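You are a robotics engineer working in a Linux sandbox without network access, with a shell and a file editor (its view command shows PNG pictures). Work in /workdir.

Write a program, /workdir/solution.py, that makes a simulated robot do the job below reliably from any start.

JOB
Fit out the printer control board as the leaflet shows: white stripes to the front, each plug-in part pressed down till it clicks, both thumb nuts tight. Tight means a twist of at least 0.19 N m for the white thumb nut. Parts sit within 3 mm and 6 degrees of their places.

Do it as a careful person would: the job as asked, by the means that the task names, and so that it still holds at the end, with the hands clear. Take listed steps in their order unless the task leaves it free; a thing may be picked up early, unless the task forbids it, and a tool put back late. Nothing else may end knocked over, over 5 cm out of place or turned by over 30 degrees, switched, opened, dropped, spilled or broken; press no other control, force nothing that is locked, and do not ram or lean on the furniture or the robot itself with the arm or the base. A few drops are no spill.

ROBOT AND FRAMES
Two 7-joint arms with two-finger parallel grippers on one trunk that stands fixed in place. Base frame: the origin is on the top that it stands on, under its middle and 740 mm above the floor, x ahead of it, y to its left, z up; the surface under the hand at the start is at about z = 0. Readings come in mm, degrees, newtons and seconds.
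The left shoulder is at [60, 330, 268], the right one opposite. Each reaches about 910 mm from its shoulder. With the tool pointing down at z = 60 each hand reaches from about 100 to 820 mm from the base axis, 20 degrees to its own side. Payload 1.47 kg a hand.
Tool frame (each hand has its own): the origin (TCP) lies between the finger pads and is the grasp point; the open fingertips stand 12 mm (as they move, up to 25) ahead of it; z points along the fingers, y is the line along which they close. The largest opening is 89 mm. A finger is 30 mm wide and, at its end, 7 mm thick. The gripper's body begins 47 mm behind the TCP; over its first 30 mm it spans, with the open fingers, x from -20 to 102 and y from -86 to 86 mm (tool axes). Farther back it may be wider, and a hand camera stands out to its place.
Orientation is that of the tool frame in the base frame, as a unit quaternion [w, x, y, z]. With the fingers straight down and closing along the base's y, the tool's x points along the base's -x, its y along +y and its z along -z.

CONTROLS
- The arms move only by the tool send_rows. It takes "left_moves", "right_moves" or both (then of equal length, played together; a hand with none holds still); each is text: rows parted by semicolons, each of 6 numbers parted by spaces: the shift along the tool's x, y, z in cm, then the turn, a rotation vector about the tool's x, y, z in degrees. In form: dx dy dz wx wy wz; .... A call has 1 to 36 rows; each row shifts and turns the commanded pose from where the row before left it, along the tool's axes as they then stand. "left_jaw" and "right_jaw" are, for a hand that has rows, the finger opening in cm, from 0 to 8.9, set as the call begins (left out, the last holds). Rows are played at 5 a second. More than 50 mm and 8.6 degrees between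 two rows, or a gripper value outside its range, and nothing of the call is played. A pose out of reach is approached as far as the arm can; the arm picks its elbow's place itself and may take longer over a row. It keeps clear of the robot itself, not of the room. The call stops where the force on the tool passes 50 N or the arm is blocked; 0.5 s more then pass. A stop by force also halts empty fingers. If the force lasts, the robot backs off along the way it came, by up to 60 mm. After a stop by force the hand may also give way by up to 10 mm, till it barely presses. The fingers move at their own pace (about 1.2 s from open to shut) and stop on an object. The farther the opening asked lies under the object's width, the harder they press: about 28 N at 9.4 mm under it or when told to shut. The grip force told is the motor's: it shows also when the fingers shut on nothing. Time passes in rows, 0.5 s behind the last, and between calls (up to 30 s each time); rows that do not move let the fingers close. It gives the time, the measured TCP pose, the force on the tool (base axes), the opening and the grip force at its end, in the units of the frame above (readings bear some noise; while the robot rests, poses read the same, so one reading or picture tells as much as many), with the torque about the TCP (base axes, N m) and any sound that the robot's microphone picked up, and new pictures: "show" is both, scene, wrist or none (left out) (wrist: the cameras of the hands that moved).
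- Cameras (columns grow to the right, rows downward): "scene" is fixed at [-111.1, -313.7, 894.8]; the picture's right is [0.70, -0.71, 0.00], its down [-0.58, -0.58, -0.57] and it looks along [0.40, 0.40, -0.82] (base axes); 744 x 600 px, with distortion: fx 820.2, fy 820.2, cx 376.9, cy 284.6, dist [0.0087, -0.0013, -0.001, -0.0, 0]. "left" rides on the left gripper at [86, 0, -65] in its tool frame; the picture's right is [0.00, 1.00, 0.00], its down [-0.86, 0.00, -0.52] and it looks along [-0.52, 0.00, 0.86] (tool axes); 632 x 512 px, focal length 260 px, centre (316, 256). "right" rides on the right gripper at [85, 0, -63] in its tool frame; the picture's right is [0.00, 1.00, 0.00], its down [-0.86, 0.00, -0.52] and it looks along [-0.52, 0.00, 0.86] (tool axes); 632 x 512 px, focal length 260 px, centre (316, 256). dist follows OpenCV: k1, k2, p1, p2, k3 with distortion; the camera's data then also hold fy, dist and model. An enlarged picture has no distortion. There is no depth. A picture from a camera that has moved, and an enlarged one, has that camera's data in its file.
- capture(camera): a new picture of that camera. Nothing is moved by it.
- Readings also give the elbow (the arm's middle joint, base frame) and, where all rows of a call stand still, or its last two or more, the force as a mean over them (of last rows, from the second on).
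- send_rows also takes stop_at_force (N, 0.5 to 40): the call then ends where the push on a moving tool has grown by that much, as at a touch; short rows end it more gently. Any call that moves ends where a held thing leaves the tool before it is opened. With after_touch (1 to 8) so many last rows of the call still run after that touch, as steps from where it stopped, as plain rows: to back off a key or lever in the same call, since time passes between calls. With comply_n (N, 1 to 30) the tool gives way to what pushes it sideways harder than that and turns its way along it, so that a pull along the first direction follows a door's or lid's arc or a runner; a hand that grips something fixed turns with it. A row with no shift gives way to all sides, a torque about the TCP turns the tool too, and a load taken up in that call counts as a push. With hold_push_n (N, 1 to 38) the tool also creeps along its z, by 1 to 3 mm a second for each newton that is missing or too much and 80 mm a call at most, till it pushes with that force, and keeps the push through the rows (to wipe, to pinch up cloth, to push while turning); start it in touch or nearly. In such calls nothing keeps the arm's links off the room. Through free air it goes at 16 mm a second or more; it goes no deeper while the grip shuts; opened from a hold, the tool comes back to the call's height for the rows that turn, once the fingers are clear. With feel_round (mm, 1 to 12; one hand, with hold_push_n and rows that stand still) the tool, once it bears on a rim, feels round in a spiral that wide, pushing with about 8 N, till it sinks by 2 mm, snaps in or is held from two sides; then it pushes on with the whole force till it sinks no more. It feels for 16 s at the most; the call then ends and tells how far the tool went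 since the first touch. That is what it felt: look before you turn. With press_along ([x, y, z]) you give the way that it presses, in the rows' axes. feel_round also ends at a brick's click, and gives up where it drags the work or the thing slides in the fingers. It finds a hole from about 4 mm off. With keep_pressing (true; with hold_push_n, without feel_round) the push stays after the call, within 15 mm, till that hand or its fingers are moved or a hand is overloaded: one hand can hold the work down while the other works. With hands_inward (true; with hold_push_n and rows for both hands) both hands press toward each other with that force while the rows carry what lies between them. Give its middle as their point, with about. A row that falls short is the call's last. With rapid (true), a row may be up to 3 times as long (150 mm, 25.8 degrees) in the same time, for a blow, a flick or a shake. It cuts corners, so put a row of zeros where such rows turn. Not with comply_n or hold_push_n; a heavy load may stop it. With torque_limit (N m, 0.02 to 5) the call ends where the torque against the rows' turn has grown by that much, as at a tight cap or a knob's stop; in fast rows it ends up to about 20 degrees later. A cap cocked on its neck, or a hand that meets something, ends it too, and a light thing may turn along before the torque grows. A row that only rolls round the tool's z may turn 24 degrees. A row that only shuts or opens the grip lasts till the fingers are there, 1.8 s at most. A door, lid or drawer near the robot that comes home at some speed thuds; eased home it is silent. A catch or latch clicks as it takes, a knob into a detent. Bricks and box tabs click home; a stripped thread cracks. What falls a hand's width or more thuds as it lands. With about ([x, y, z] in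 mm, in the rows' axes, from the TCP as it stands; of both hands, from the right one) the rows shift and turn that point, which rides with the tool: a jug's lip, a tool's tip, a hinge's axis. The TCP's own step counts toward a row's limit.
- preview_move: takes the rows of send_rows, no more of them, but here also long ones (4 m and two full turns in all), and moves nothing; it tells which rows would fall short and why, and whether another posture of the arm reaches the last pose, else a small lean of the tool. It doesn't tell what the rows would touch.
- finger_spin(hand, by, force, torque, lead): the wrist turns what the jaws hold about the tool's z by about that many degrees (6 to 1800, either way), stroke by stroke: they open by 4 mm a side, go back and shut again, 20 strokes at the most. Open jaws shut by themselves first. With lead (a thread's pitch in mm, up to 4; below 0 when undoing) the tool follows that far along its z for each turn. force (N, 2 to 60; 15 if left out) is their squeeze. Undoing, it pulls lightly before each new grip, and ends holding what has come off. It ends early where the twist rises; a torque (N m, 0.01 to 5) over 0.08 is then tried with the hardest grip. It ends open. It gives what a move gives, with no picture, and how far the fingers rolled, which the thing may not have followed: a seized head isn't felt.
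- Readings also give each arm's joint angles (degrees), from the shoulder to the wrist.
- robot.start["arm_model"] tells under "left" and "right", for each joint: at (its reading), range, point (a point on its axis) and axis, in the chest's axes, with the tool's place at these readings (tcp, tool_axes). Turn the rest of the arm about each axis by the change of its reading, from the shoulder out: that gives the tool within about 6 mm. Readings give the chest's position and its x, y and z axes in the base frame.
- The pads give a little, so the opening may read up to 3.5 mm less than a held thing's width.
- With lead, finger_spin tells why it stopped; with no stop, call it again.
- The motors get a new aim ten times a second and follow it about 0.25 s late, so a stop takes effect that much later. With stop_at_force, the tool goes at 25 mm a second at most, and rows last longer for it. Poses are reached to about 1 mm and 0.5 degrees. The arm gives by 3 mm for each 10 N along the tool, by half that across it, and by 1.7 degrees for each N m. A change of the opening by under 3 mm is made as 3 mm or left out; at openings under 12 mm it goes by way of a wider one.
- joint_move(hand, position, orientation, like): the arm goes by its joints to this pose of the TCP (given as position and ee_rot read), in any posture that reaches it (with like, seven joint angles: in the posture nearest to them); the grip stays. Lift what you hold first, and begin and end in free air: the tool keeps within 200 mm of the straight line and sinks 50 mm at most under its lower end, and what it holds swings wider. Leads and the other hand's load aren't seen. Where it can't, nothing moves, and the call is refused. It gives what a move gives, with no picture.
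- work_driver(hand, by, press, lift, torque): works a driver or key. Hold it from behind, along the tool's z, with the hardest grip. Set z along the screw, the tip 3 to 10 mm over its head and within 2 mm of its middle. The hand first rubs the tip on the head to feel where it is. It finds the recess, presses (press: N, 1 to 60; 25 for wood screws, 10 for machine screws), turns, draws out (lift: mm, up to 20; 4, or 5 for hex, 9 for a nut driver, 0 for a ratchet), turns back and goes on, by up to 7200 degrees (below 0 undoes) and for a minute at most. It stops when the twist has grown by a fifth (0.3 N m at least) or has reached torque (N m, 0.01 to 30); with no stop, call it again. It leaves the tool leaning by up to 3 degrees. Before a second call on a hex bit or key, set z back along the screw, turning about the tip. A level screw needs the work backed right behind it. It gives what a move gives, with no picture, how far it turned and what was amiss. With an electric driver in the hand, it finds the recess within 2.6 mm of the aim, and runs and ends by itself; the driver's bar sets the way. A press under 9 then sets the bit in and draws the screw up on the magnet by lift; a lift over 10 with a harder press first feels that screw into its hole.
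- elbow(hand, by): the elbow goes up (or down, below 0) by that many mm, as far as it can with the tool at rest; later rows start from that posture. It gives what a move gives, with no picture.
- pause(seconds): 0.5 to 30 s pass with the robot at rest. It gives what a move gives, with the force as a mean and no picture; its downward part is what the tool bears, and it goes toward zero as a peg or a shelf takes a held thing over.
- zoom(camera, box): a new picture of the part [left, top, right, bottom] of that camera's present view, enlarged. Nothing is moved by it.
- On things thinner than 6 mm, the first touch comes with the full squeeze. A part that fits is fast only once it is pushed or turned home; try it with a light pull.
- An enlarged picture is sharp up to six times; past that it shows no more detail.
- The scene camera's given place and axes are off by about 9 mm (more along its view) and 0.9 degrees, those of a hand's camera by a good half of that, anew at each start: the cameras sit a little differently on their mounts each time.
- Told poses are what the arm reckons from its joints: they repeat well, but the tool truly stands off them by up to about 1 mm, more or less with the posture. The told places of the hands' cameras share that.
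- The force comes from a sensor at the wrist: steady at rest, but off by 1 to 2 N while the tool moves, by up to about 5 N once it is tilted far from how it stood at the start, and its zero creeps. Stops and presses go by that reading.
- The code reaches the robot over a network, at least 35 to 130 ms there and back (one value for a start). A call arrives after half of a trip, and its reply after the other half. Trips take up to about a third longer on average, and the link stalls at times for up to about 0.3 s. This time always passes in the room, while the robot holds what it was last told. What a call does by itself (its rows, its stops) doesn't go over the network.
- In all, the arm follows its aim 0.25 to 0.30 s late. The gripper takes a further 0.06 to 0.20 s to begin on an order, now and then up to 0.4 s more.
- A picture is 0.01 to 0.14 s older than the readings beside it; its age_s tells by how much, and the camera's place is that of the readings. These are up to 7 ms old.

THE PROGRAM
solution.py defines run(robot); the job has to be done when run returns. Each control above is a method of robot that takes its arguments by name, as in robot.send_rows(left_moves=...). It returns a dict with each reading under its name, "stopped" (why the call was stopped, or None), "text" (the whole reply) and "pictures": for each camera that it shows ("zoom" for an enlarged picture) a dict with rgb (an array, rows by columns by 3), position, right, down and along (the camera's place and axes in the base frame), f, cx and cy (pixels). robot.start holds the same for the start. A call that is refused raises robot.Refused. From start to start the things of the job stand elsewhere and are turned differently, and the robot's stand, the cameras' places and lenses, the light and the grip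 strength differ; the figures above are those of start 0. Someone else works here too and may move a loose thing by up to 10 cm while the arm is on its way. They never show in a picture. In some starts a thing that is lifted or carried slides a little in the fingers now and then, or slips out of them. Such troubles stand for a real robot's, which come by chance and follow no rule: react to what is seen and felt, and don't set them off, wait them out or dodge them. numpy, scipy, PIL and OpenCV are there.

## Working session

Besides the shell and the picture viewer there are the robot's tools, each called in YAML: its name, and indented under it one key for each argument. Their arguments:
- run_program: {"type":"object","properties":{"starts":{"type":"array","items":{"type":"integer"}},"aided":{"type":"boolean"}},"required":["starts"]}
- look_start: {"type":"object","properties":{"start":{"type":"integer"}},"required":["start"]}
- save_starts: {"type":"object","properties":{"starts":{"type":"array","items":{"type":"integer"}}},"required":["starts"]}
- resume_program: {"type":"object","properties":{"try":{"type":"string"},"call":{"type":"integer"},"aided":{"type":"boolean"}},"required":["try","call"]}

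Start 0 reads:
clock: 0.0
left_position: [353.3, 168.0, 326.8]
left_ee_rot: [0.002, -0.001, 1.0, 0.0]
left_wrist_force: [0.0, 0.0, 0.0]
left_ft_torque: [0.0, 0.0, 0.0]
left_width: 88.8
left_grasp_force: 0.0
left_joint angles: [64.0, -32.3, -26.2, 126.8, -13.9, 82.8, -136.8]
left_elbow: [29.0, 444.9, 541.0]
right_position: [430.6, -169.3, 295.4]
right_ee_rot: [0.0, 0.0, 1.0, 0.0]
right_wrist_force: [0.0, 0.0, 0.0]
right_ft_torque: [0.0, 0.0, 0.0]
right_width: 88.8
right_grasp_force: 0.0
right_joint angles: [82.5, -24.3, -49.6, 120.2, -18.8, 76.8, -140.1]
right_elbow: [87.9, -424.0, 549.1]
chest position: [0.0, 0.1, 268.1]
chest axes: [[1.0, 0.0004, 0.0], [-0.0004, 1.0, 0.0], [0.0, 0.0, 1.0]]
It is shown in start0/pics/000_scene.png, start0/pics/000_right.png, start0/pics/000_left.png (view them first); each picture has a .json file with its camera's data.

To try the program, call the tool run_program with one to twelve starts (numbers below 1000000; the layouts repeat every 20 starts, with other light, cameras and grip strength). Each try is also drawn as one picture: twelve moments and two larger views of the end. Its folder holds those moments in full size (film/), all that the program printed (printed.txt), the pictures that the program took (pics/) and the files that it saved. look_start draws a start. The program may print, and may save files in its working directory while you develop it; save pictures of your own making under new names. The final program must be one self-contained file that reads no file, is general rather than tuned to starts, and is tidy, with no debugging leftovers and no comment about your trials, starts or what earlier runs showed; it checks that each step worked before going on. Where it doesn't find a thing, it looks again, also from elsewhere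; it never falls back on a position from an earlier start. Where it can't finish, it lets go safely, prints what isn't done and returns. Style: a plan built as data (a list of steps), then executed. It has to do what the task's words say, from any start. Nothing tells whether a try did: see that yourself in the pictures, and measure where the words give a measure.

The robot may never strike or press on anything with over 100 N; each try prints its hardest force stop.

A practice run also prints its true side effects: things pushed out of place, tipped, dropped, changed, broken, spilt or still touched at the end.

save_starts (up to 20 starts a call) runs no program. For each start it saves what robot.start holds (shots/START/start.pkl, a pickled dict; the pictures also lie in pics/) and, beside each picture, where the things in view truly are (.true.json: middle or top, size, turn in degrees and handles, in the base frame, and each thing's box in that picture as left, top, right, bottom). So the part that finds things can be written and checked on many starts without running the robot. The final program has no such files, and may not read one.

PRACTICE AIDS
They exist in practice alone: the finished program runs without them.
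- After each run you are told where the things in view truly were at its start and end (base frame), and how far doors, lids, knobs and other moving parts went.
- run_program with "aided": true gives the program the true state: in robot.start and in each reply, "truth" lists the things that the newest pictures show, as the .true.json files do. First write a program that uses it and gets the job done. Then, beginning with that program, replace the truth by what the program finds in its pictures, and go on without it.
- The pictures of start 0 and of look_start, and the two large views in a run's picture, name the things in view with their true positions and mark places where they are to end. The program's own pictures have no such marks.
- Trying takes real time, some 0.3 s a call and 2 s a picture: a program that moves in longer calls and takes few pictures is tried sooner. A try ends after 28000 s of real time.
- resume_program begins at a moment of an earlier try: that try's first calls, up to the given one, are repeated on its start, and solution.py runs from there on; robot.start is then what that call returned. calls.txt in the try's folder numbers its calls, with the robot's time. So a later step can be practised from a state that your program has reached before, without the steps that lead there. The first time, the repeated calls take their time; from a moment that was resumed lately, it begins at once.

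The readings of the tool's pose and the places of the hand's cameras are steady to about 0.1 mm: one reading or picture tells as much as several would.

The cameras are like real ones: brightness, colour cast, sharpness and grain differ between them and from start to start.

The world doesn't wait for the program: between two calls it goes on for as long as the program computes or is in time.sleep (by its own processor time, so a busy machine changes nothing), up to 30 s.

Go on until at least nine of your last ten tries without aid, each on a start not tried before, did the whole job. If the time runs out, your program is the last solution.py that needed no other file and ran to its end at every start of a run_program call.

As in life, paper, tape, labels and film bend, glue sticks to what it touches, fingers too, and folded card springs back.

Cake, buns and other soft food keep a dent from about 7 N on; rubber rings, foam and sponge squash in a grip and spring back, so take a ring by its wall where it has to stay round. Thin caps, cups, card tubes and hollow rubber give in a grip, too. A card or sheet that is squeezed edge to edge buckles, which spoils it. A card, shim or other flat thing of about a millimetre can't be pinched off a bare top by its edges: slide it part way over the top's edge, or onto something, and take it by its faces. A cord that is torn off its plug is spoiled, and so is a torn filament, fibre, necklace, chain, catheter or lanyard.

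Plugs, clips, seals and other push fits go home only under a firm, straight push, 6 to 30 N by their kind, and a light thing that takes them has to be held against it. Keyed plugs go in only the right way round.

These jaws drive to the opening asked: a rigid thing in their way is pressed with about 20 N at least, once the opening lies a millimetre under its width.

```bash
cd /workdir; ls -laR . | head -60; cat start0/pics/*.json; nproc; free -g; python3 -V
```

```text
.:
total 16
drwxr-xr-x  4 agent agent 4096 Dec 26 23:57 .
drwxr-xr-x 22 root  root  4096 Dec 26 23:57 ..
drwxr-xr-x  2 agent agent 4096 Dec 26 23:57 pics
drwxr-xr-x  3 agent agent 4096 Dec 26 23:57 start0

./pics:
total 8
drwxr-xr-x 2 agent agent 4096 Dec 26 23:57 .
drwxr-xr-x 4 agent agent 4096 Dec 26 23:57 ..

./start0:
total 12
drwxr-xr-x 3 agent agent 4096 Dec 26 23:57 .
drwxr-xr-x 4 agent agent 4096 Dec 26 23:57 ..
drwxr-xr-x 2 agent agent 4096 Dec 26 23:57 pics

./start0/pics:
total 1516
drwxr-xr-x 2 agent agent   4096 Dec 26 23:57 .
drwxr-xr-x 3 agent agent   4096 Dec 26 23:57 ..
-rw-r--r-- 1 agent agent    192 Jan  1  1970 000_left.json
-rw-r--r-- 1 agent agent 488982 Jan  1  1970 000_left.png
-rw-r--r-- 1 agent agent    190 Jan  1  1970 000_right.json
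-rw-r--r-- 1 agent agent 453673 Jan  1  1970 000_right.png
-rw-r--r-- 1 agent agent    273 Jan  1  1970 000_scene.json
-rw-r--r-- 1 agent agent 584558 Jan  1  1970 000_scene.png
{"position": [265.9, 168.6, 392.0], "right": [-0.0021, 1.0, 0.0018], "down": [0.8538, 0.0009, 0.5206], "along": [0.5206, 0.0027, -0.8538], "f": 260.4, "cx": 316.0, "cy": 256.0, "age_s": 0.034}{"position": [346.0, -169.5, 359.3], "right": [-0.0011, 1.0, 0.0012], "down": [0.8554, 0.0003, 0.518], "along": [0.518, 0.0016, -0.8554], "f": 260.4, "cx": 316.0, "cy": 256.0, "age_s": 0.03}{"position": [-111.1, -313.7, 894.8], "right": [0.7033, -0.7109, 0.0], "down": [-0.5849, -0.5786, -0.5684], "along": [0.4041, 0.3998, -0.8227], "f": 820.2, "cx": 376.9, "cy": 284.6, "fy": 820.2, "dist": [0.0087, -0.0013, -0.001, -0.0, 0], "model": "radial", "age_s": 0.095}2
               total        used        free      shared  buff/cache   available
Mem:               3           0           3           0           0           3
Swap:              0           0           0
Python 3.13.15
```

View /workdir/start0/pics/000_scene.png

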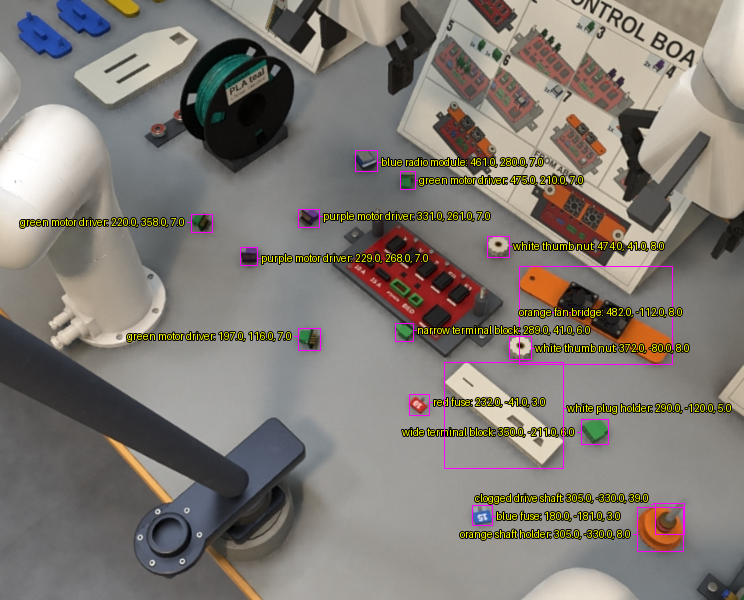

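View /workdir/start0/pics/000_right.png

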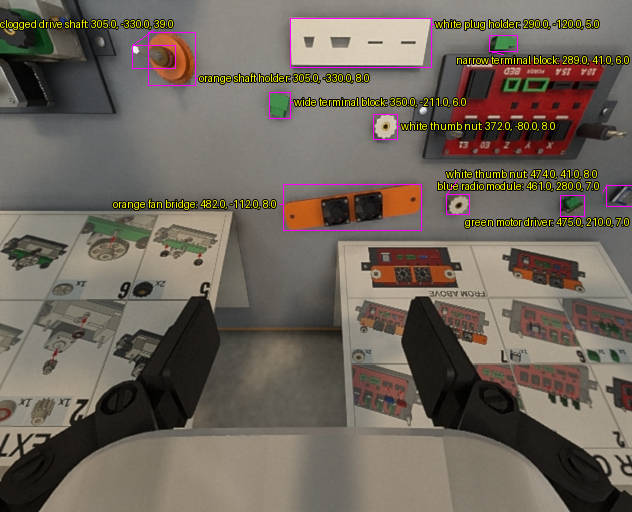

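View /workdir/start0/pics/000_left.png

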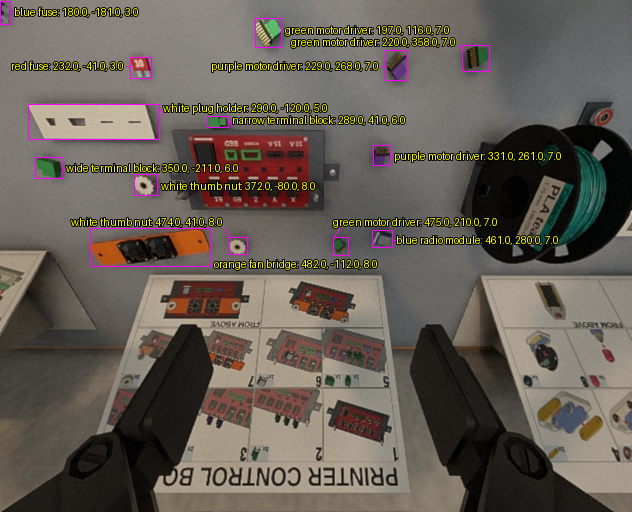

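save_starts:
  starts: [0,1,2,3,4,5,6,7,8,9,10,11,12,13,14,15,16,17,18,19]

```text
shots/0: start.pkl, pics/000_scene.true.json, pics/000_right.true.json, pics/000_left.true.json
shots/1: start.pkl, pics/000_scene.true.json, pics/000_right.true.json, pics/000_left.true.json
shots/2: start.pkl, pics/000_scene.true.json, pics/000_right.true.json, pics/000_left.true.json
shots/3: start.pkl, pics/000_scene.true.json, pics/000_right.true.json, pics/000_left.true.json
shots/4: start.pkl, pics/000_scene.true.json, pics/000_right.true.json, pics/000_left.true.json
shots/5: start.pkl, pics/000_scene.true.json, pics/000_right.true.json, pics/000_left.true.json
shots/6: start.pkl, pics/000_scene.true.json, pics/000_right.true.json, pics/000_left.true.json
shots/7: start.pkl, pics/000_scene.true.json, pics/000_right.true.json, pics/000_left.true.json
shots/8: start.pkl, pics/000_scene.true.json, pics/000_right.true.json, pics/000_left.true.json
shots/9: start.pkl, pics/000_scene.true.json, pics/000_right.true.json, pics/000_left.true.json
shots/10: start.pkl, pics/000_scene.true.json, pics/000_right.true.json, pics/000_left.true.json
shots/11: start.pkl, pics/000_scene.true.json, pics/000_right.true.json, pics/000_left.true.json
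shots/12: start.pkl, pics/000_scene.true.json, pics/000_right.true.json, pics/000_left.true.json
shots/13: start.pkl, pics/000_scene.true.json, pics/000_right.true.json, pics/000_left.true.json
shots/14: start.pkl, pics/000_scene.true.json, pics/000_right.true.json, pics/000_left.true.json
shots/15: start.pkl, pics/000_scene.true.json, pics/000_right.true.json, pics/000_left.true.json
shots/16: start.pkl, pics/000_scene.true.json, pics/000_right.true.json, pics/000_left.true.json
shots/17: start.pkl, pics/000_scene.true.json, pics/000_right.true.json, pics/000_left.true.json
shots/18: start.pkl, pics/000_scene.true.json, pics/000_right.true.json, pics/000_left.true.json
shots/19: start.pkl, pics/000_scene.true.json, pics/000_right.true.json, pics/000_left.true.json
```

```bash
cd /workdir; ls -R shots | head -30; cat shots/0/pics/*scene*.true.json; python3 -c "
import pickle
d=pickle.load(open('shots/0/start.pkl','rb'))
for k,v in d.items():
    if k!='pictures': print(k,':',v)
for k,v in d['pictures'].items(): print(k,{a:(b if a!='rgb' else b.shape) for a,b in v.items()})
"; pip list 2>/dev/null
```

```text
shots:
0
1
10
11
12
13
14
15
16
17
18
19
2
3
4
5
6
7
8
9

shots/0:
pics
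start.pkl

shots/0/pics:
000_left.json
000_left.png
000_left.true.json
{"time_s": 0.0, "things": [{"name": "orange fan bridge", "centre": [482.0, -112.0, 8.0], "size": [202.0, 44.0, 15.0], "yaw": 99.0, "tilt": 0, "foot_top_z": [0.0, 15.0], "box": [519, 266, 672, 364]}, {"name": "green motor driver", "centre": [220.0, 358.0, 7.0], "size": [15.0, 20.0, 22.0], "yaw": 115.0, "tilt": 101, "foot_top_z": [-2.0, 17.0], "box": [191, 214, 212, 232]}, {"name": "green motor driver", "centre": [475.0, 210.0, 7.0], "size": [15.0, 20.0, 22.0], "yaw": -136.0, "tilt": 101, "foot_top_z": [-2.0, 17.0], "box": [400, 171, 415, 189]}, {"name": "green motor driver", "centre": [197.0, 116.0, 7.0], "size": [15.0, 20.0, 22.0], "yaw": 124.0, "tilt": 101, "foot_top_z": [-2.0, 17.0], "box": [298, 328, 320, 350]}, {"name": "purple motor driver", "centre": [229.0, 268.0, 7.0], "size": [15.0, 20.0, 22.0], "yaw": 44.0, "tilt": 101, "foot_top_z": [-2.0, 17.0], "box": [240, 247, 257, 265]}, {"name": "purple motor driver", "centre": [331.0, 261.0, 7.0], "size": [15.0, 20.0, 22.0], "yaw": 2.0, "tilt": 101, "foot_top_z": [-2.0, 17.0], "box": [298, 209, 319, 227]}, {"name": "blue radio module", "centre": [461.0, 280.0, 7.0], "size": [23.0, 25.0, 14.0], "yaw": -16.0, "tilt": 0, "foot_top_z": [0.0, 15.0], "box": [355, 150, 377, 171]}, {"name": "red fuse", "centre": [232.0, -41.0, 3.0], "size": [19.0, 5.0, 19.0], "yaw": -88.0, "tilt": 90, "foot_top_z": [0.0, 5.0], "box": [409, 394, 429, 415]}, {"name": "blue fuse", "centre": [180.0, -181.0, 3.0], "size": [19.0, 5.0, 19.0], "yaw": -35.0, "tilt": 90, "foot_top_z": [0.0, 5.0], "box": [472, 505, 492, 525]}, {"name": "wide terminal block", "centre": [350.0, -211.0, 6.0], "size": [22.0, 12.0, 23.0], "yaw": -106.0, "tilt": 90, "foot_top_z": [0.0, 12.0], "box": [581, 419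, 608, 444]}, {"name": "narrow terminal block", "centre": [289.0, 41.0, 6.0], "size": [12.0, 12.0, 23.0], "yaw": 67.0, "tilt": 90, "foot_top_z": [0.0, 12.0], "box": [395, 323, 413, 341]}, {"name": "white thumb nut", "centre": [474.0, 41.0, 8.0], "size": [27.0, 27.0, 15.0], "yaw": -113.0, "tilt": 0, "foot_top_z": [0.0, 15.0], "box": [487, 236, 509, 257]}, {"name": "white thumb nut", "centre": [372.0, -80.0, 8.0], "size": [27.0, 27.0, 15.0], "yaw": -63.0, "tilt": 0, "foot_top_z": [0.0, 15.0], "box": [509, 336, 531, 359]}, {"name": "white plug holder", "centre": [290.0, -120.0, 5.0], "size": [148.0, 40.0, 10.0], "yaw": -90.0, "tilt": 0, "foot_top_z": [0.0, 11.0], "box": [444, 362, 563, 468]}, {"name": "clogged drive shaft", "centre": [305.0, -330.0, 39.0], "size": [18.0, 18.0, 69.0], "yaw": -90.0, "tilt": 0, "foot_top_z": [5.0, 74.0], "box": [655, 503, 684, 534]}, {"name": "orange shaft holder", "centre": [305.0, -330.0, 8.0], "size": [48.0, 48.0, 15.0], "yaw": -90.0, "tilt": 0, "foot_top_z": [0.0, 15.0], "box": [637, 507, 683, 551]}]}stopped : None
text : clock: 0.0
left_position: [353.3, 168.0, 326.8]
left_ee_rot: [0.002, -0.001, 1.0, 0.0]
left_wrist_force: [0.0, 0.0, 0.0]
left_ft_torque: [0.0, 0.0, 0.0]
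left_width: 88.8
left_grasp_force: 0.0
left_joint angles: [64.0, -32.3, -26.2, 126.8, -13.9, 82.8, -136.8]
left_elbow: [29.0, 444.9, 541.0]
right_position: [430.6, -169.3, 295.4]
right_ee_rot: [0.0, 0.0, 1.0, 0.0]
right_wrist_force: [0.0, 0.0, 0.0]
right_ft_torque: [0.0, 0.0, 0.0]
right_width: 88.8
right_grasp_force: 0.0
right_joint angles: [82.5, -24.3, -49.6, 120.2, -18.8, 76.8, -140.1]
right_elbow: [87.9, -424.0, 549.1]
chest position: [0.0, 0.1, 268.1]
chest axes: [[1.0, 0.0004, 0.0], [-0.0004, 1.0, 0.0], [0.0, 0.0, 1.0]]
clock : 0.0
left_position : [353.3, 168.0, 326.8]
left_ee_rot : [0.002, -0.001, 1.0, 0.0]
left_wrist_force : [0.0, 0.0, 0.0]
left_ft_torque : [0.0, 0.0, 0.0]
left_width : 88.8
left_grasp_force : 0.0
left_joint angles : [64.0, -32.3, -26.2, 126.8, -13.9, 82.8, -136.8]
left_elbow : [29.0, 444.9, 541.0]
right_position : [430.6, -169.3, 295.4]
right_ee_rot : [0.0, 0.0, 1.0, 0.0]
right_wrist_force : [0.0, 0.0, 0.0]
right_ft_torque : [0.0, 0.0, 0.0]
right_width : 88.8
right_grasp_force : 0.0
right_joint angles : [82.5, -24.3, -49.6, 120.2, -18.8, 76.8, -140.1]
right_elbow : [87.9, -424.0, 549.1]
chest position : [0.0, 0.1, 268.1]
chest axes : [[1.0, 0.0004, 0.0], [-0.0004, 1.0, 0.0], [0.0, 0.0, 1.0]]
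arm_model : {'left': {'at': [63.96, -32.28, -26.19, 126.81, -13.88, 82.81, -136.81], 'range': [[-175.0, 175.0], [-116.0, 118.0], [-175.0, 175.0], [-3.0, 181.0], [-175.0, 175.0], [-95.0, 178.0], [-175.0, 175.0]], 'point': [[60.0, 330.0, 0.0], [60.0, 330.0, 0.0], [-8.7, 470.6, 247.8], [29.6, 445.0, 272.9], [297.1, 219.8, 305.5], [297.1, 219.8, 305.5], [352.9, 167.9, 208.7]], 'axis': [[0.0, 0.0, -1.0], [0.8985, 0.4389, 0.0], [0.2344, -0.4798, -0.8455], [0.6425, 0.7291, -0.2357], [-0.7245, 0.6782, 0.123], [0.6836, 0.7299, 0.0024], [-0.0032, -0.0003, 1.0]], 'slides': [False, False, False, False, False, False, False], 'tcp': [353.4, 167.9, 58.9], 'tool_axes': [[-1.0, -0.0011, -0.0032], [-0.0011, 1.0, 0.0003], [0.0032, 0.0003, -1.0]]}, 'right': {'at': [82.47, -24.32, -49.6, 120.22, -18.8, 76.82, -140.07], 'range': [[-175.0, 175.0], [-116.0, 118.0], [-175.0, 175.0], [-3.0, 181.0], [-175.0, 175.0], [-95.0, 178.0], [-175.0, 175.0]], 'point': [[60.0, -330.0, 0.0], [60.0, -330.0, 0.0], [44.2, -449.6, 267.0], [87.9, -424.1, 281.0], [372.4, -218.4, 274.4], [372.4, -218.4, 274.4], [430.7, -169.6, 177.4]], 'axis': [[0.0, 0.0, 1.0], [-0.9914, 0.131, 0.0], [-0.054, -0.4083, 0.9113], [-0.5516, 0.7729, 0.3137], [0.7464, 0.6252, -0.2281], [-0.6421, 0.7666, -0.0001], [0.0001, -0.0001, -1.0]], 'slides': [False, False, False, False, False, False, False], 'tcp': [430.7, -169.6, 27.6], 'tool_axes': [[-1.0, -0.0004, -0.0001], [-0.0004, 1.0, -0.0001], [0.0001, -0.0001, -1.0]]}}
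scene {'position': array([-111.1, -313.7,  894.8]), 'right': array([ 0.7033, -0.7109,  0.    ]), 'down': array([-0.5849, -0.5786, -0.5684]), 'along': array([ 0.4041,  0.3998, -0.8227]), 'f': 820.2, 'cx': 376.9, 'cy': 284.6, 'fy': 820.2, 'dist': array([ 0.0087, -0.0013, -0.001 , -0.    ,  0.    ]), 'model': 'radial', 'age_s': 0.095, 'rgb': (600, 744, 3)}
right {'position': array([ 346. , -169.5,  359.3]), 'right': array([-0.0011,  1.    ,  0.0012]), 'down': array([8.554e-01, 3.000e-04, 5.180e-01]), 'along': array([ 0.518 ,  0.0016, -0.8554]), 'f': 260.4, 'cx': 316.0, 'cy': 256.0, 'age_s': 0.03, 'rgb': (512, 632, 3)}
left {'position': array([265.9, 168.6, 392. ]), 'right': array([-0.0021,  1.    ,  0.0018]), 'down': array([0.8538, 0.0009, 0.5206]), 'along': array([ 0.5206,  0.0027, -0.8538]), 'f': 260.4, 'cx': 316.0, 'cy': 256.0, 'age_s': 0.034, 'rgb': (512, 632, 3)}
```

```bash
cd /workdir; python3 -c "
import sys; print(sys.executable)
import numpy, scipy, cv2, PIL; print(numpy.__version__, scipy.__version__, cv2.__version__, PIL.__version__)
"; python3 -c "import matplotlib" ; python3 -c "import torch"; python3 -c "import sklearn"; python3 -c "import mujoco"; which gcc g++ cc
mkdir -p view dev
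python3 -c "
from PIL import Image
for k in range(0,20,4):
    im=Image.new('RGB',(1488,1200))
    for i in range(4):
        im.paste(Image.open(f'shots/{k+i}/pics/000_scene.png'),((i%2)*744,(i//2)*600))
    im.save(f'view/scenes{k}.png')
"
```

```text
2.3.5 1.16.1 4.12.0 12.3.0Traceback (most recent call last):
  File "<string>", line 1, in <module>
    import matplotlib
ModuleNotFoundError: No module named 'matplotlib'
Traceback (most recent call last):
  File "<string>", line 1, in <module>
    import torch
ModuleNotFoundError: No module named 'torch'
Traceback (most recent call last):
  File "<string>", line 1, in <module>
    import sklearn
ModuleNotFoundError: No module named 'sklearn'
which: no gcc in (/usr/local/sbin:/usr/local/bin:/usr/sbin:/usr/bin:/sbin:/bin)
which: no g++ in (/usr/local/sbin:/usr/local/bin:/usr/sbin:/usr/bin:/sbin:/bin)
which: no cc in (/usr/local/sbin:/usr/local/bin:/usr/sbin:/usr/bin:/sbin:/bin)
```

View /workdir/view/scenes0.png

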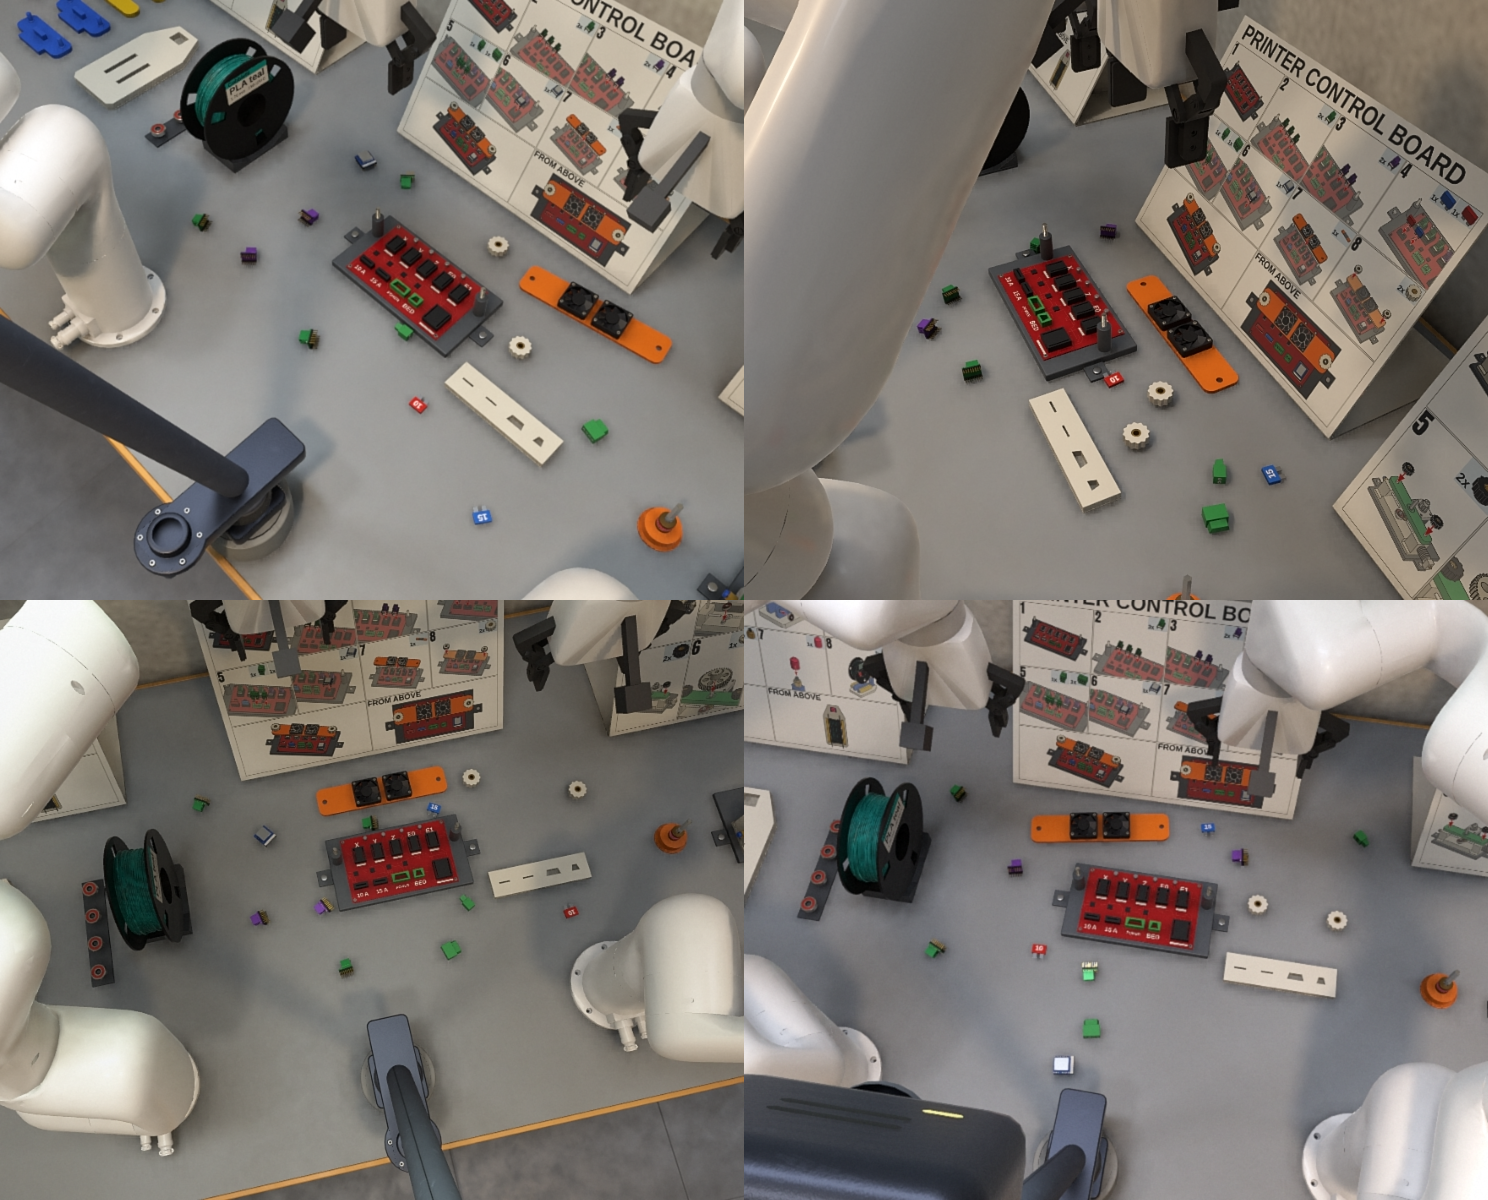

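View /workdir/view/scenes4.png

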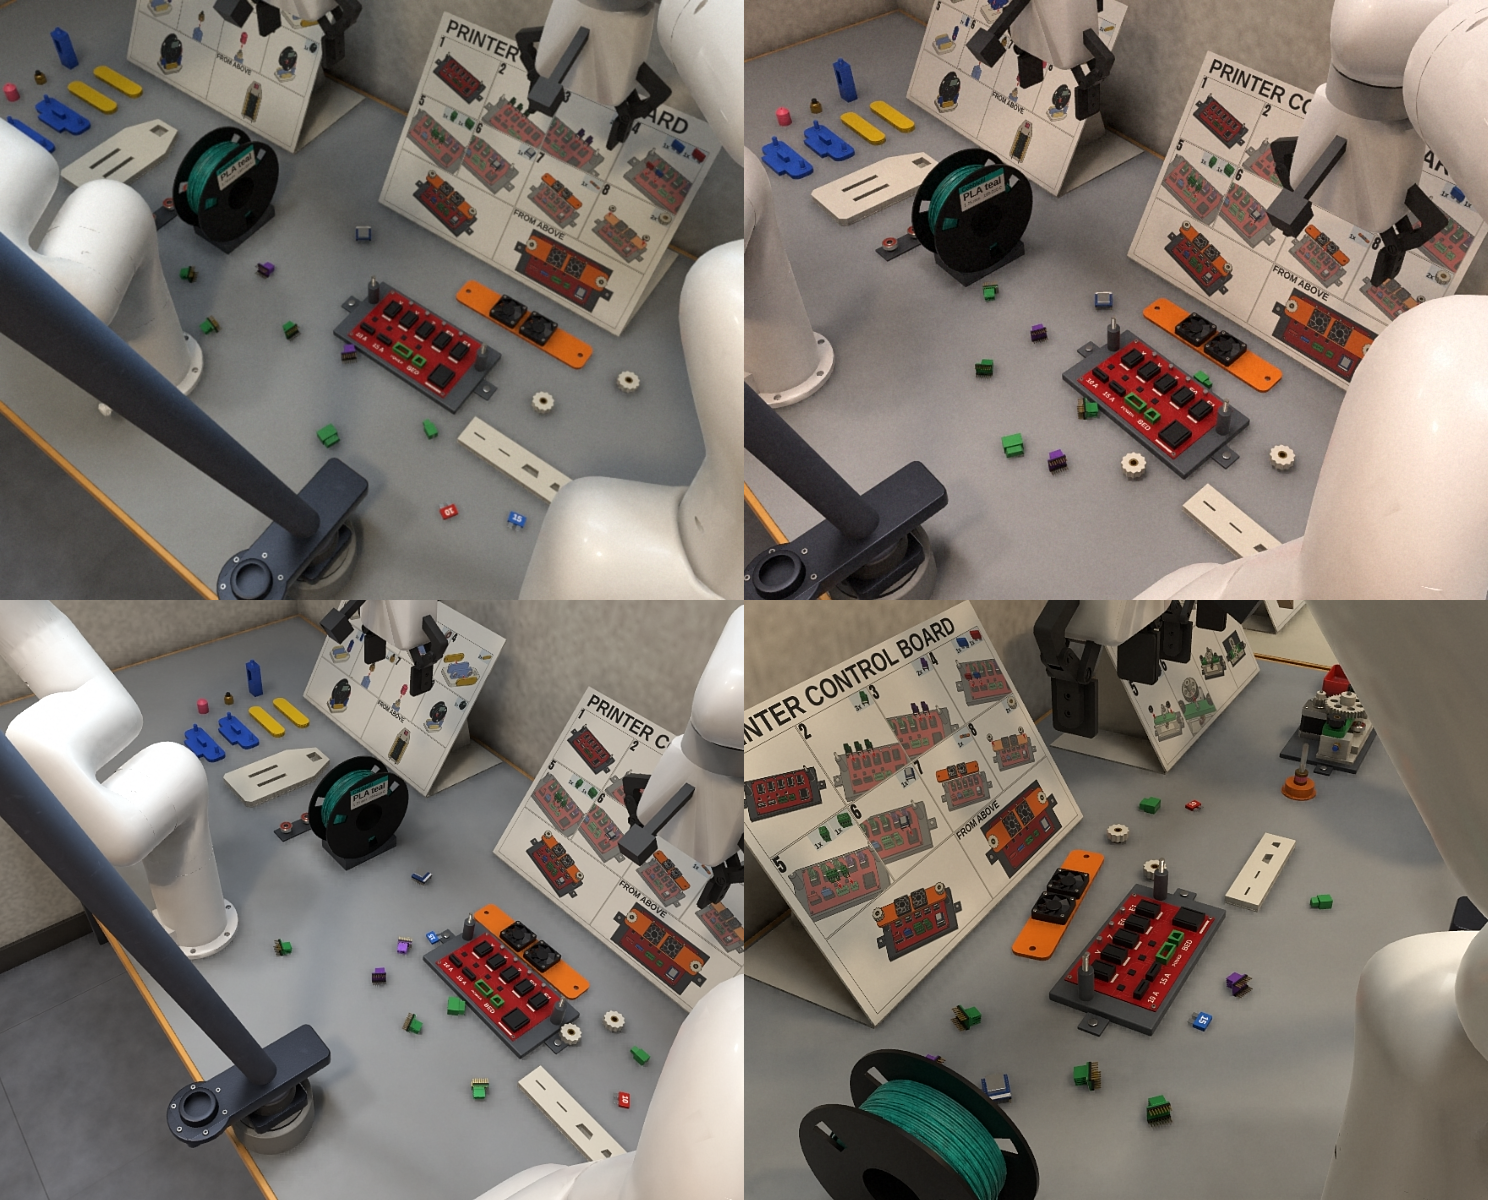

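```bash
cd /workdir; cat > dev/tab.py <<'E'
import json,pickle,glob
for s in range(20):
    d=pickle.load(open(f'shots/{s}/start.pkl','rb'))
    T={}
    for c in ('scene','left','right'):
        for t in json.load(open(f'shots/{s}/pics/000_{c}.true.json'))['things']:
            T[(t['name'],tuple(t['centre']))]=t
    print('==',s,d['left_position'],d['right_position'],d['chest position'],d['pictures']['scene']['position'], d['arm_model']['left']['point'][0], d['pictures']['left']['f'])
    print('  '+'; '.join(f"{k[0].replace('motor driver','d').replace('terminal block','tb').replace('white ','').replace('orange ','').replace(' module','')} {int(k[1][0])},{int(k[1][1])},{int(k[1][2])} y{int(T[k]['yaw'])} t{T[k]['tilt']}" for k in sorted(T)))
E
python3 dev/tab.py
```

```text
== 0 [353.3, 168.0, 326.8] [430.6, -169.3, 295.4] [0.0, 0.1, 268.1] [-111.1 -313.7  894.8] [60.0, 330.0, 0.0] 260.4
  blue fuse 180,-181,3 y-35 t90; blue radio 461,280,7 y-16 t0; clogged drive shaft 305,-330,39 y-90 t0; green d 197,116,7 y124 t101; green d 220,358,7 y115 t101; green d 475,210,7 y-136 t101; narrow tb 289,41,6 y67 t90; fan bridge 482,-112,8 y99 t0; shaft holder 305,-330,8 y-90 t0; purple d 229,268,7 y44 t101; purple d 331,261,7 y2 t101; red fuse 232,-41,3 y-88 t90; plug holder 290,-120,5 y-90 t0; thumb nut 372,-80,8 y-63 t0; thumb nut 474,41,8 y-113 t0; wide tb 350,-211,6 y-106 t90
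== 1 [423.8, 186.2, 288.6] [370.9, -127.0, 369.0] [-0.0, -0.0, 267.8] [ 114.  -630.9  686.3] [60.0, 330.0, 0.0] 260.4
  blue fuse 459,-234,3 y-98 t90; blue radio 242,265,7 y31 t0; green d 228,24,7 y84 t101; green d 243,157,7 y103 t101; green d 374,198,9 y0 t86; leaflet 619,-7,133 y-87 t0; narrow tb 410,-209,6 y59 t90; fan bridge 469,-13,8 y-88 t0; purple d 202,110,7 y134 t101; purple d 470,191,7 y54 t101; red fuse 367,-50,4 y6 t98; teal filament spool 365,435,84 y0 t90; plug holder 290,-120,5 y-90 t0; thumb nut 353,-138,8 y-77 t0; thumb nut 401,-97,8 y-85 t0; wide tb 380,-256,6 y167 t90
== 2 [488.8, 29.0, 336.1] [369.4, -278.3, 354.3] [0.0, -0.1, 268.1] [ -17.6   23.  1022.4] [60.0, 330.0, 0.0] 260.4
  blue fuse 377,-141,3 y58 t90; blue radio 388,119,7 y-52 t0; green d 164,40,7 y7 t101; green d 373,-41,7 y85 t101; green d 462,207,7 y148 t101; leaflet 584,-70,133 y-90 t0; narrow tb 223,-154,6 y27 t90; fan bridge 425,-70,8 y-90 t0; purple d 260,53,7 y116 t101; purple d 262,148,7 y103 t101; red fuse 179,-300,3 y-83 t90; teal filament spool 315,285,84 y0 t90; plug holder 240,-270,5 y-90 t0; thumb nut 359,-362,8 y81 t0; thumb nut 413,-209,8 y45 t0; wide tb 159,-115,6 y-164 t90
== 3 [416.0, 202.6, 315.0] [441.5, -138.8, 278.9] [-0.0, 0.2, 268.1] [-132.7  -81.  1053.9] [60.0, 330.0, 0.0] 260.4
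  blue fuse 500,-97,3 y104 t90; blue radio 122,41,7 y9 t0; green d 249,246,7 y155 t101; green d 252,32,7 y-168 t101; green d 498,280,7 y67 t101; leaflet 630,-6,133 y-89 t0; narrow tb 519,-318,6 y-140 t90; fan bridge 476,60,8 y-79 t0; purple d 389,167,7 y15 t101; purple d 459,-148,7 y95 t101; red fuse 271,107,3 y94 t90; teal filament spool 365,335,84 y0 t90; plug holder 290,-220,5 y-90 t0; thumb nut 381,-289,8 y-84 t0; thumb nut 387,-180,8 y-54 t0; wide tb 176,16,6 y-78 t90
== 4 [354.3, 297.8, 367.7] [462.8, -4.2, 337.8] [-0.0, 0.1, 267.8] [-200.  -258.4  888.6] [60.0, 330.0, 0.0] 260.4
  blue fuse 177,-159,3 y103 t90; blue radio 417,263,7 y129 t0; green d 151,320,7 y166 t101; green d 197,412,7 y125 t101; green d 215,229,7 y81 t101; grey spool chock 315,435,11 y-90 t0; leaflet 584,80,133 y-90 t0; narrow tb 212,-10,6 y60 t90; fan bridge 427,-14,8 y-89 t0; purple d 235,142,8 y48 t93; purple d 273,332,7 y3 t101; red fuse 140,-88,3 y-29 t90; teal filament spool 315,435,84 y0 t90; thumb nut 330,-103,8 y10 t0; thumb nut 426,-174,8 y-86 t0; wide tb 125,82,6 y162 t90
== 5 [415.6, 203.5, 300.3] [430.3, -171.5, 289.4] [-0.0, 0.1, 268.1] [-134.8 -469.1  778.2] [60.0, 330.0, 0.0] 260.4
  blue fuse 445,-261,3 y-68 t90; blue radio 428,146,7 y137 t0; green d 238,156,7 y44 t101; green d 287,21,8 y-37 t95; green d 329,262,7 y-124 t101; leaflet 622,-13,133 y-88 t0; narrow tb 419,-42,6 y-94 t90; fan bridge 475,-3,8 y-87 t0; purple d 212,-10,7 y69 t101; purple d 325,158,7 y68 t101; red fuse 355,-261,3 y-128 t90; teal filament spool 365,335,84 y0 t90; plug holder 290,-220,5 y-90 t0; thumb nut 269,-74,8 y-104 t0; thumb nut 395,-180,8 y72 t0; wide tb 191,39,6 y153 t90
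== 6 [378.5, 266.1, 358.2] [438.9, -146.3, 291.6] [0.1, -0.2, 267.9] [-153.5 -395.2  821.7] [60.0, 330.0, 0.0] 260.4
  blue fuse 339,103,4 y-100 t99; blue radio 402,213,7 y18 t0; green d 143,216,7 y-16 t101; green d 217,0,7 y-58 t101; green d 226,-125,7 y-125 t101; leaflet 634,-20,133 y-90 t0; narrow tb 428,-209,6 y87 t90; fan bridge 439,4,8 y-88 t0; purple d 227,91,7 y58 t101; purple d 291,114,7 y-136 t101; red fuse 362,-237,3 y40 t90; teal filament spool 365,335,84 y0 t90; plug holder 290,-220,5 y-90 t0; thumb nut 376,-136,8 y-100 t0; thumb nut 438,-156,8 y150 t0; wide tb 283,-12,6 y-134 t90
== 7 [339.0, 196.2, 347.3] [382.8, -82.4, 292.2] [-0.0, -0.0, 268.0] [ 95.6 698.3 590.7] [60.0, 330.0, 0.0] 260.4
  blue fuse 266,143,3 y-93 t90; blue radio 393,305,7 y-139 t0; green d 258,262,7 y-47 t101; green d 329,256,7 y27 t101; green d 466,243,7 y-117 t101; leaflet 634,80,133 y-90 t0; narrow tb 210,-90,6 y31 t90; fan bridge 477,38,8 y-81 t0; purple d 248,83,7 y-20 t101; purple d 458,310,7 y-7 t101; red fuse 418,-225,3 y70 t90; teal filament spool 365,435,84 y0 t90; plug holder 290,-120,5 y-90 t0; thumb nut 402,-57,8 y-136 t0; thumb nut 476,-108,8 y-129 t0; wide tb 472,-195,6 y-89 t90
== 8 [368.4, 134.5, 319.2] [364.6, -142.6, 324.5] [0.1, -0.1, 268.0] [ -40.3   75.7 1066.1] [60.0, 330.0, 0.0] 260.4
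  blue fuse 366,-230,3 y-169 t90; blue radio 247,166,7 y-166 t0; green d 133,192,7 y68 t101; green d 388,170,7 y3 t101; green d 427,298,7 y-86 t101; leaflet 584,30,133 y-90 t0; narrow tb 175,-14,6 y-63 t90; fan bridge 389,-32,8 y-93 t0; purple d 138,248,7 y-154 t101; purple d 167,109,7 y-167 t101; red fuse 191,-291,3 y134 t90; teal filament spool 315,385,84 y0 t90; plug holder 240,-170,5 y-90 t0; thumb nut 300,-222,8 y28 t0; thumb nut 317,-123,8 y105 t0; wide tb 27,-92,6 y-142 t90
== 9 [385.4, 255.9, 351.3] [370.6, -126.6, 347.9] [-0.1, 0.1, 268.1] [  71.1 -723.1  692. ] [60.0, 330.0, 0.0] 260.4
  blue fuse 490,-212,3 y-176 t90; blue radio 534,229,7 y4 t0; green d 369,248,7 y122 t101; green d 395,158,7 y-166 t101; green d 466,11,7 y12 t101; grey spool chock 365,335,11 y-90 t0; narrow tb 492,-57,6 y130 t90; fan bridge 263,83,8 y58 t0; purple d 453,-125,7 y-132 t101; purple d 457,78,7 y33 t101; red fuse 388,-325,3 y71 t90; teal filament spool 365,335,84 y0 t90; plug holder 290,-220,5 y-90 t0; thumb nut 369,-196,8 y-78 t0; thumb nut 429,-220,8 y-55 t0; wide tb 200,-50,6 y-82 t90
== 10 [364.5, 143.3, 334.2] [440.2, -140.5, 277.7] [-0.0, 0.0, 268.1] [  49.5 -203.7 1025.2] [60.0, 330.0, 0.0] 260.4
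  blue fuse 425,-300,3 y34 t90; blue radio 419,173,7 y108 t0; green d 195,209,7 y175 t101; green d 211,-46,7 y-174 t101; green d 257,114,7 y-116 t101; leaflet 634,30,133 y-90 t0; narrow tb 262,18,6 y165 t90; fan bridge 467,9,8 y-79 t0; purple d 297,164,7 y-92 t101; purple d 489,240,7 y-148 t101; red fuse 251,-17,3 y-89 t90; teal filament spool 365,385,84 y0 t90; plug holder 290,-170,5 y-90 t0; thumb nut 381,-156,8 y-99 t0; thumb nut 450,-156,8 y-67 t0; wide tb 132,-211,6 y-169 t90
== 11 [424.5, 183.3, 295.5] [353.8, -168.3, 341.4] [-0.1, 0.0, 267.9] [-190.5  389.1  788.5] [60.0, 330.0, 0.0] 260.4
  blue fuse 228,-14,3 y-172 t90; blue radio 302,190,7 y-110 t0; green d 177,-50,7 y155 t101; green d 328,264,7 y36 t101; green d 373,187,7 y55 t101; leaflet 580,48,133 y-89 t0; narrow tb 218,-296,6 y124 t90; fan bridge 425,30,8 y-90 t0; purple d 124,98,7 y77 t101; purple d 440,-109,7 y62 t101; red fuse 171,-127,3 y37 t90; teal filament spool 315,385,84 y0 t90; plug holder 240,-170,5 y-90 t0; thumb nut 348,-131,8 y77 t0; thumb nut 420,-191,8 y130 t0; wide tb 164,-240,6 y-20 t90
== 12 [383.8, 76.3, 292.7] [416.6, -362.8, 286.7] [0.3, 0.0, 268.1] [-147.4  318.9  846.4] [60.0, 330.0, 0.0] 260.4
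  blue fuse 163,99,3 y-46 t90; blue radio 205,10,7 y-112 t0; clogged drive shaft 255,-380,39 y-90 t0; green d 109,96,7 y-169 t101; green d 308,229,7 y41 t101; green d 431,0,7 y170 t101; leaflet 534,-550,133 y-90 t0; leaflet 584,30,133 y-90 t0; narrow tb 131,10,6 y-103 t90; fan bridge 419,-145,8 y85 t0; purple d 161,151,7 y145 t101; purple d 286,280,7 y-2 t101; red fuse 168,-166,3 y114 t90; thumb nut 235,-50,8 y-149 t0; thumb nut 341,-211,8 y-80 t0; wide tb 347,-311,6 y89 t90
== 13 [364.0, 144.3, 350.0] [407.0, -220.7, 309.9] [-0.2, 0.1, 267.8] [ 50.2 632.9 598.6] [60.0, 330.0, 0.0] 260.4
  blue radio 345,230,7 y-103 t0; clogged drive shaft 255,-430,39 y-90 t0; green d 235,-36,7 y55 t101; green d 279,139,7 y85 t101; green d 438,173,7 y-20 t101; leaflet 571,-25,133 y-90 t0; narrow tb 368,-35,6 y-109 t90; fan bridge 435,-27,8 y-90 t0; purple d 177,-59,7 y-85 t101; purple d 234,-80,7 y-12 t101; red fuse 388,-214,3 y-99 t90; teal filament spool 315,335,84 y0 t90; plug holder 240,-220,5 y-90 t0; thumb nut 322,-175,8 y-164 t0; thumb nut 397,-292,8 y-139 t0; wide tb 432,-211,6 y124 t90
== 14 [392.4, 245.9, 346.8] [389.0, -45.8, 304.5] [-0.1, 0.3, 268.0] [121.1 708.4 674.4] [60.0, 330.0, 0.0] 260.4
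  blue fuse 347,-209,3 y44 t90; blue radio 368,266,7 y-53 t0; green d 285,184,7 y88 t101; green d 449,-49,7 y-157 t101; green d 502,273,7 y39 t101; leaflet 634,80,133 y-90 t0; narrow tb 386,-59,6 y151 t90; fan bridge 445,212,8 y92 t0; purple d 228,20,7 y136 t101; purple d 245,359,7 y-55 t101; red fuse 231,-186,3 y38 t90; teal filament spool 365,435,84 y0 t90; plug holder 290,-120,5 y-90 t0; thumb nut 406,-179,8 y-62 t0; thumb nut 470,21,8 y-101 t0; wide tb 221,125,6 y44 t90
== 15 [422.5, 187.2, 295.1] [398.5, -234.5, 288.2] [0.1, -0.1, 268.0] [-28.7  66.9 951.5] [60.0, 330.0, 0.0] 260.4
  blue fuse 137,-135,3 y-3 t90; blue radio 378,245,7 y168 t0; green d 7,90,7 y123 t101; green d 180,75,7 y70 t101; green d 319,109,7 y-95 t101; leaflet 534,-20,133 y-90 t0; narrow tb 262,-289,6 y-69 t90; fan bridge 375,-20,8 y-90 t0; purple d 315,254,7 y57 t101; purple d 323,179,7 y104 t101; red fuse 267,-190,3 y-15 t90; teal filament spool 265,335,84 y0 t90; plug holder 190,-220,5 y-90 t0; thumb nut 313,-240,8 y-105 t0; thumb nut 324,-157,8 y-82 t0; wide tb 395,-170,6 y-48 t90
== 16 [354.9, 165.9, 334.1] [355.0, -164.8, 339.4] [-0.0, -0.1, 268.1] [-217.4 -445.7  734.4] [60.0, 330.0, 0.0] 260.4
  blue fuse 280,-59,3 y94 t90; blue radio 206,342,7 y-168 t0; clogged drive shaft 305,-380,39 y-90 t0; green d 187,184,7 y-113 t101; green d 235,47,7 y29 t101; green d 495,121,7 y151 t101; narrow tb 342,-195,6 y-109 t90; fan bridge 445,-11,8 y-94 t0; purple d 240,100,7 y79 t101; purple d 265,254,7 y51 t101; red fuse 252,-270,3 y-168 t90; teal filament spool 365,385,84 y0 t90; plug holder 290,-170,5 y-90 t0; thumb nut 367,-126,8 y-28 t0; thumb nut 421,-208,8 y-86 t0; wide tb 177,-152,6 y39 t90
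== 17 [376.8, 106.8, 308.8] [368.6, -280.1, 331.3] [0.2, -0.1, 267.9] [-20.1 282.  885.1] [60.0, 330.0, 0.0] 260.4
  blue fuse 108,-193,3 y-69 t90; blue radio 283,99,7 y144 t0; green d 157,120,7 y28 t101; green d 231,114,7 y-105 t101; green d 240,2,7 y-89 t101; grey spool chock 365,285,11 y-90 t0; narrow tb 274,-61,6 y-62 t90; fan bridge 470,28,8 y95 t0; purple d 170,37,7 y-44 t101; purple d 344,125,7 y-23 t101; red fuse 405,-416,3 y-68 t90; teal filament spool 365,285,84 y0 t90; plug holder 290,-270,5 y-90 t0; thumb nut 399,-280,8 y-89 t0; thumb nut 468,-208,8 y139 t0; wide tb 476,-263,6 y44 t90
== 18 [417.2, 200.6, 295.7] [444.8, -128.1, 290.5] [-0.0, 0.1, 267.9] [-209.3  469.5  841.4] [60.0, 330.0, 0.0] 260.4
  blue fuse 500,-153,3 y-152 t90; blue radio 142,97,7 y-23 t0; green d 212,127,7 y57 t101; green d 282,179,7 y97 t101; green d 371,308,7 y-25 t101; leaflet 621,102,133 y-89 t0; narrow tb 262,128,6 y26 t90; fan bridge 468,124,8 y-86 t0; purple d 240,65,7 y173 t101; purple d 440,267,7 y154 t101; red fuse 471,-42,3 y-84 t90; teal filament spool 365,435,84 y0 t90; plug holder 290,-120,5 y-90 t0; thumb nut 371,-95,8 y-110 t0; thumb nut 425,-159,8 y-81 t0; wide tb 367,-38,10 y50 t102
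== 19 [416.6, 201.8, 284.4] [423.6, -186.8, 308.0] [-0.1, 0.0, 268.0] [  79.  -750.6  607.1] [60.0, 330.0, 0.0] 260.4
  blue fuse 211,102,3 y-5 t90; blue radio 438,236,7 y56 t0; green d 207,174,7 y-156 t101; green d 272,124,7 y29 t101; green d 421,54,7 y101 t101; grey spool chock 365,335,11 y-90 t0; leaflet 629,-64,133 y-89 t0; narrow tb 395,-184,6 y-30 t90; fan bridge 481,54,8 y-93 t0; purple d 162,17,7 y-55 t101; purple d 216,5,7 y49 t101; red fuse 269,58,3 y-23 t90; teal filament spool 365,335,84 y0 t90; thumb nut 467,-87,8 y-130 t0; thumb nut 480,-152,8 y-113 t0; wide tb 168,-284,6 y-12 t90
```

```bash
cd /workdir; cat > solution.py <<'E'
import numpy as np, time, os
def run(robot):
    print(os.getcwd(), [a for a in dir(robot) if not a.startswith('_')])
    print(robot.start.get('truth'))
    for box in ([400,0,744,300],[420,0,580,130],[500,10,660,140],[420,30,560,150],[510,160,660,280],[330,200,510,360],[430,350,580,480]):
        t=time.time()
        r=robot.zoom(camera='scene',box=box)
        p=r['pictures']['zoom']
        print(box,p['rgb'].shape,{k:v for k,v in p.items() if k!='rgb'},time.time()-t, r.get('clock'))
    print(r['text'])
    print(r.keys())
    for box in ([120,270,420,500],[160,110,350,230],[240,0,300,60]):
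        r=robot.zoom(camera='left',box=box)
        p=r['pictures']['zoom']
        print(box,p['rgb'].shape,{k:v for k,v in p.items() if k!='rgb'})
E
```

```text
(no output)
```

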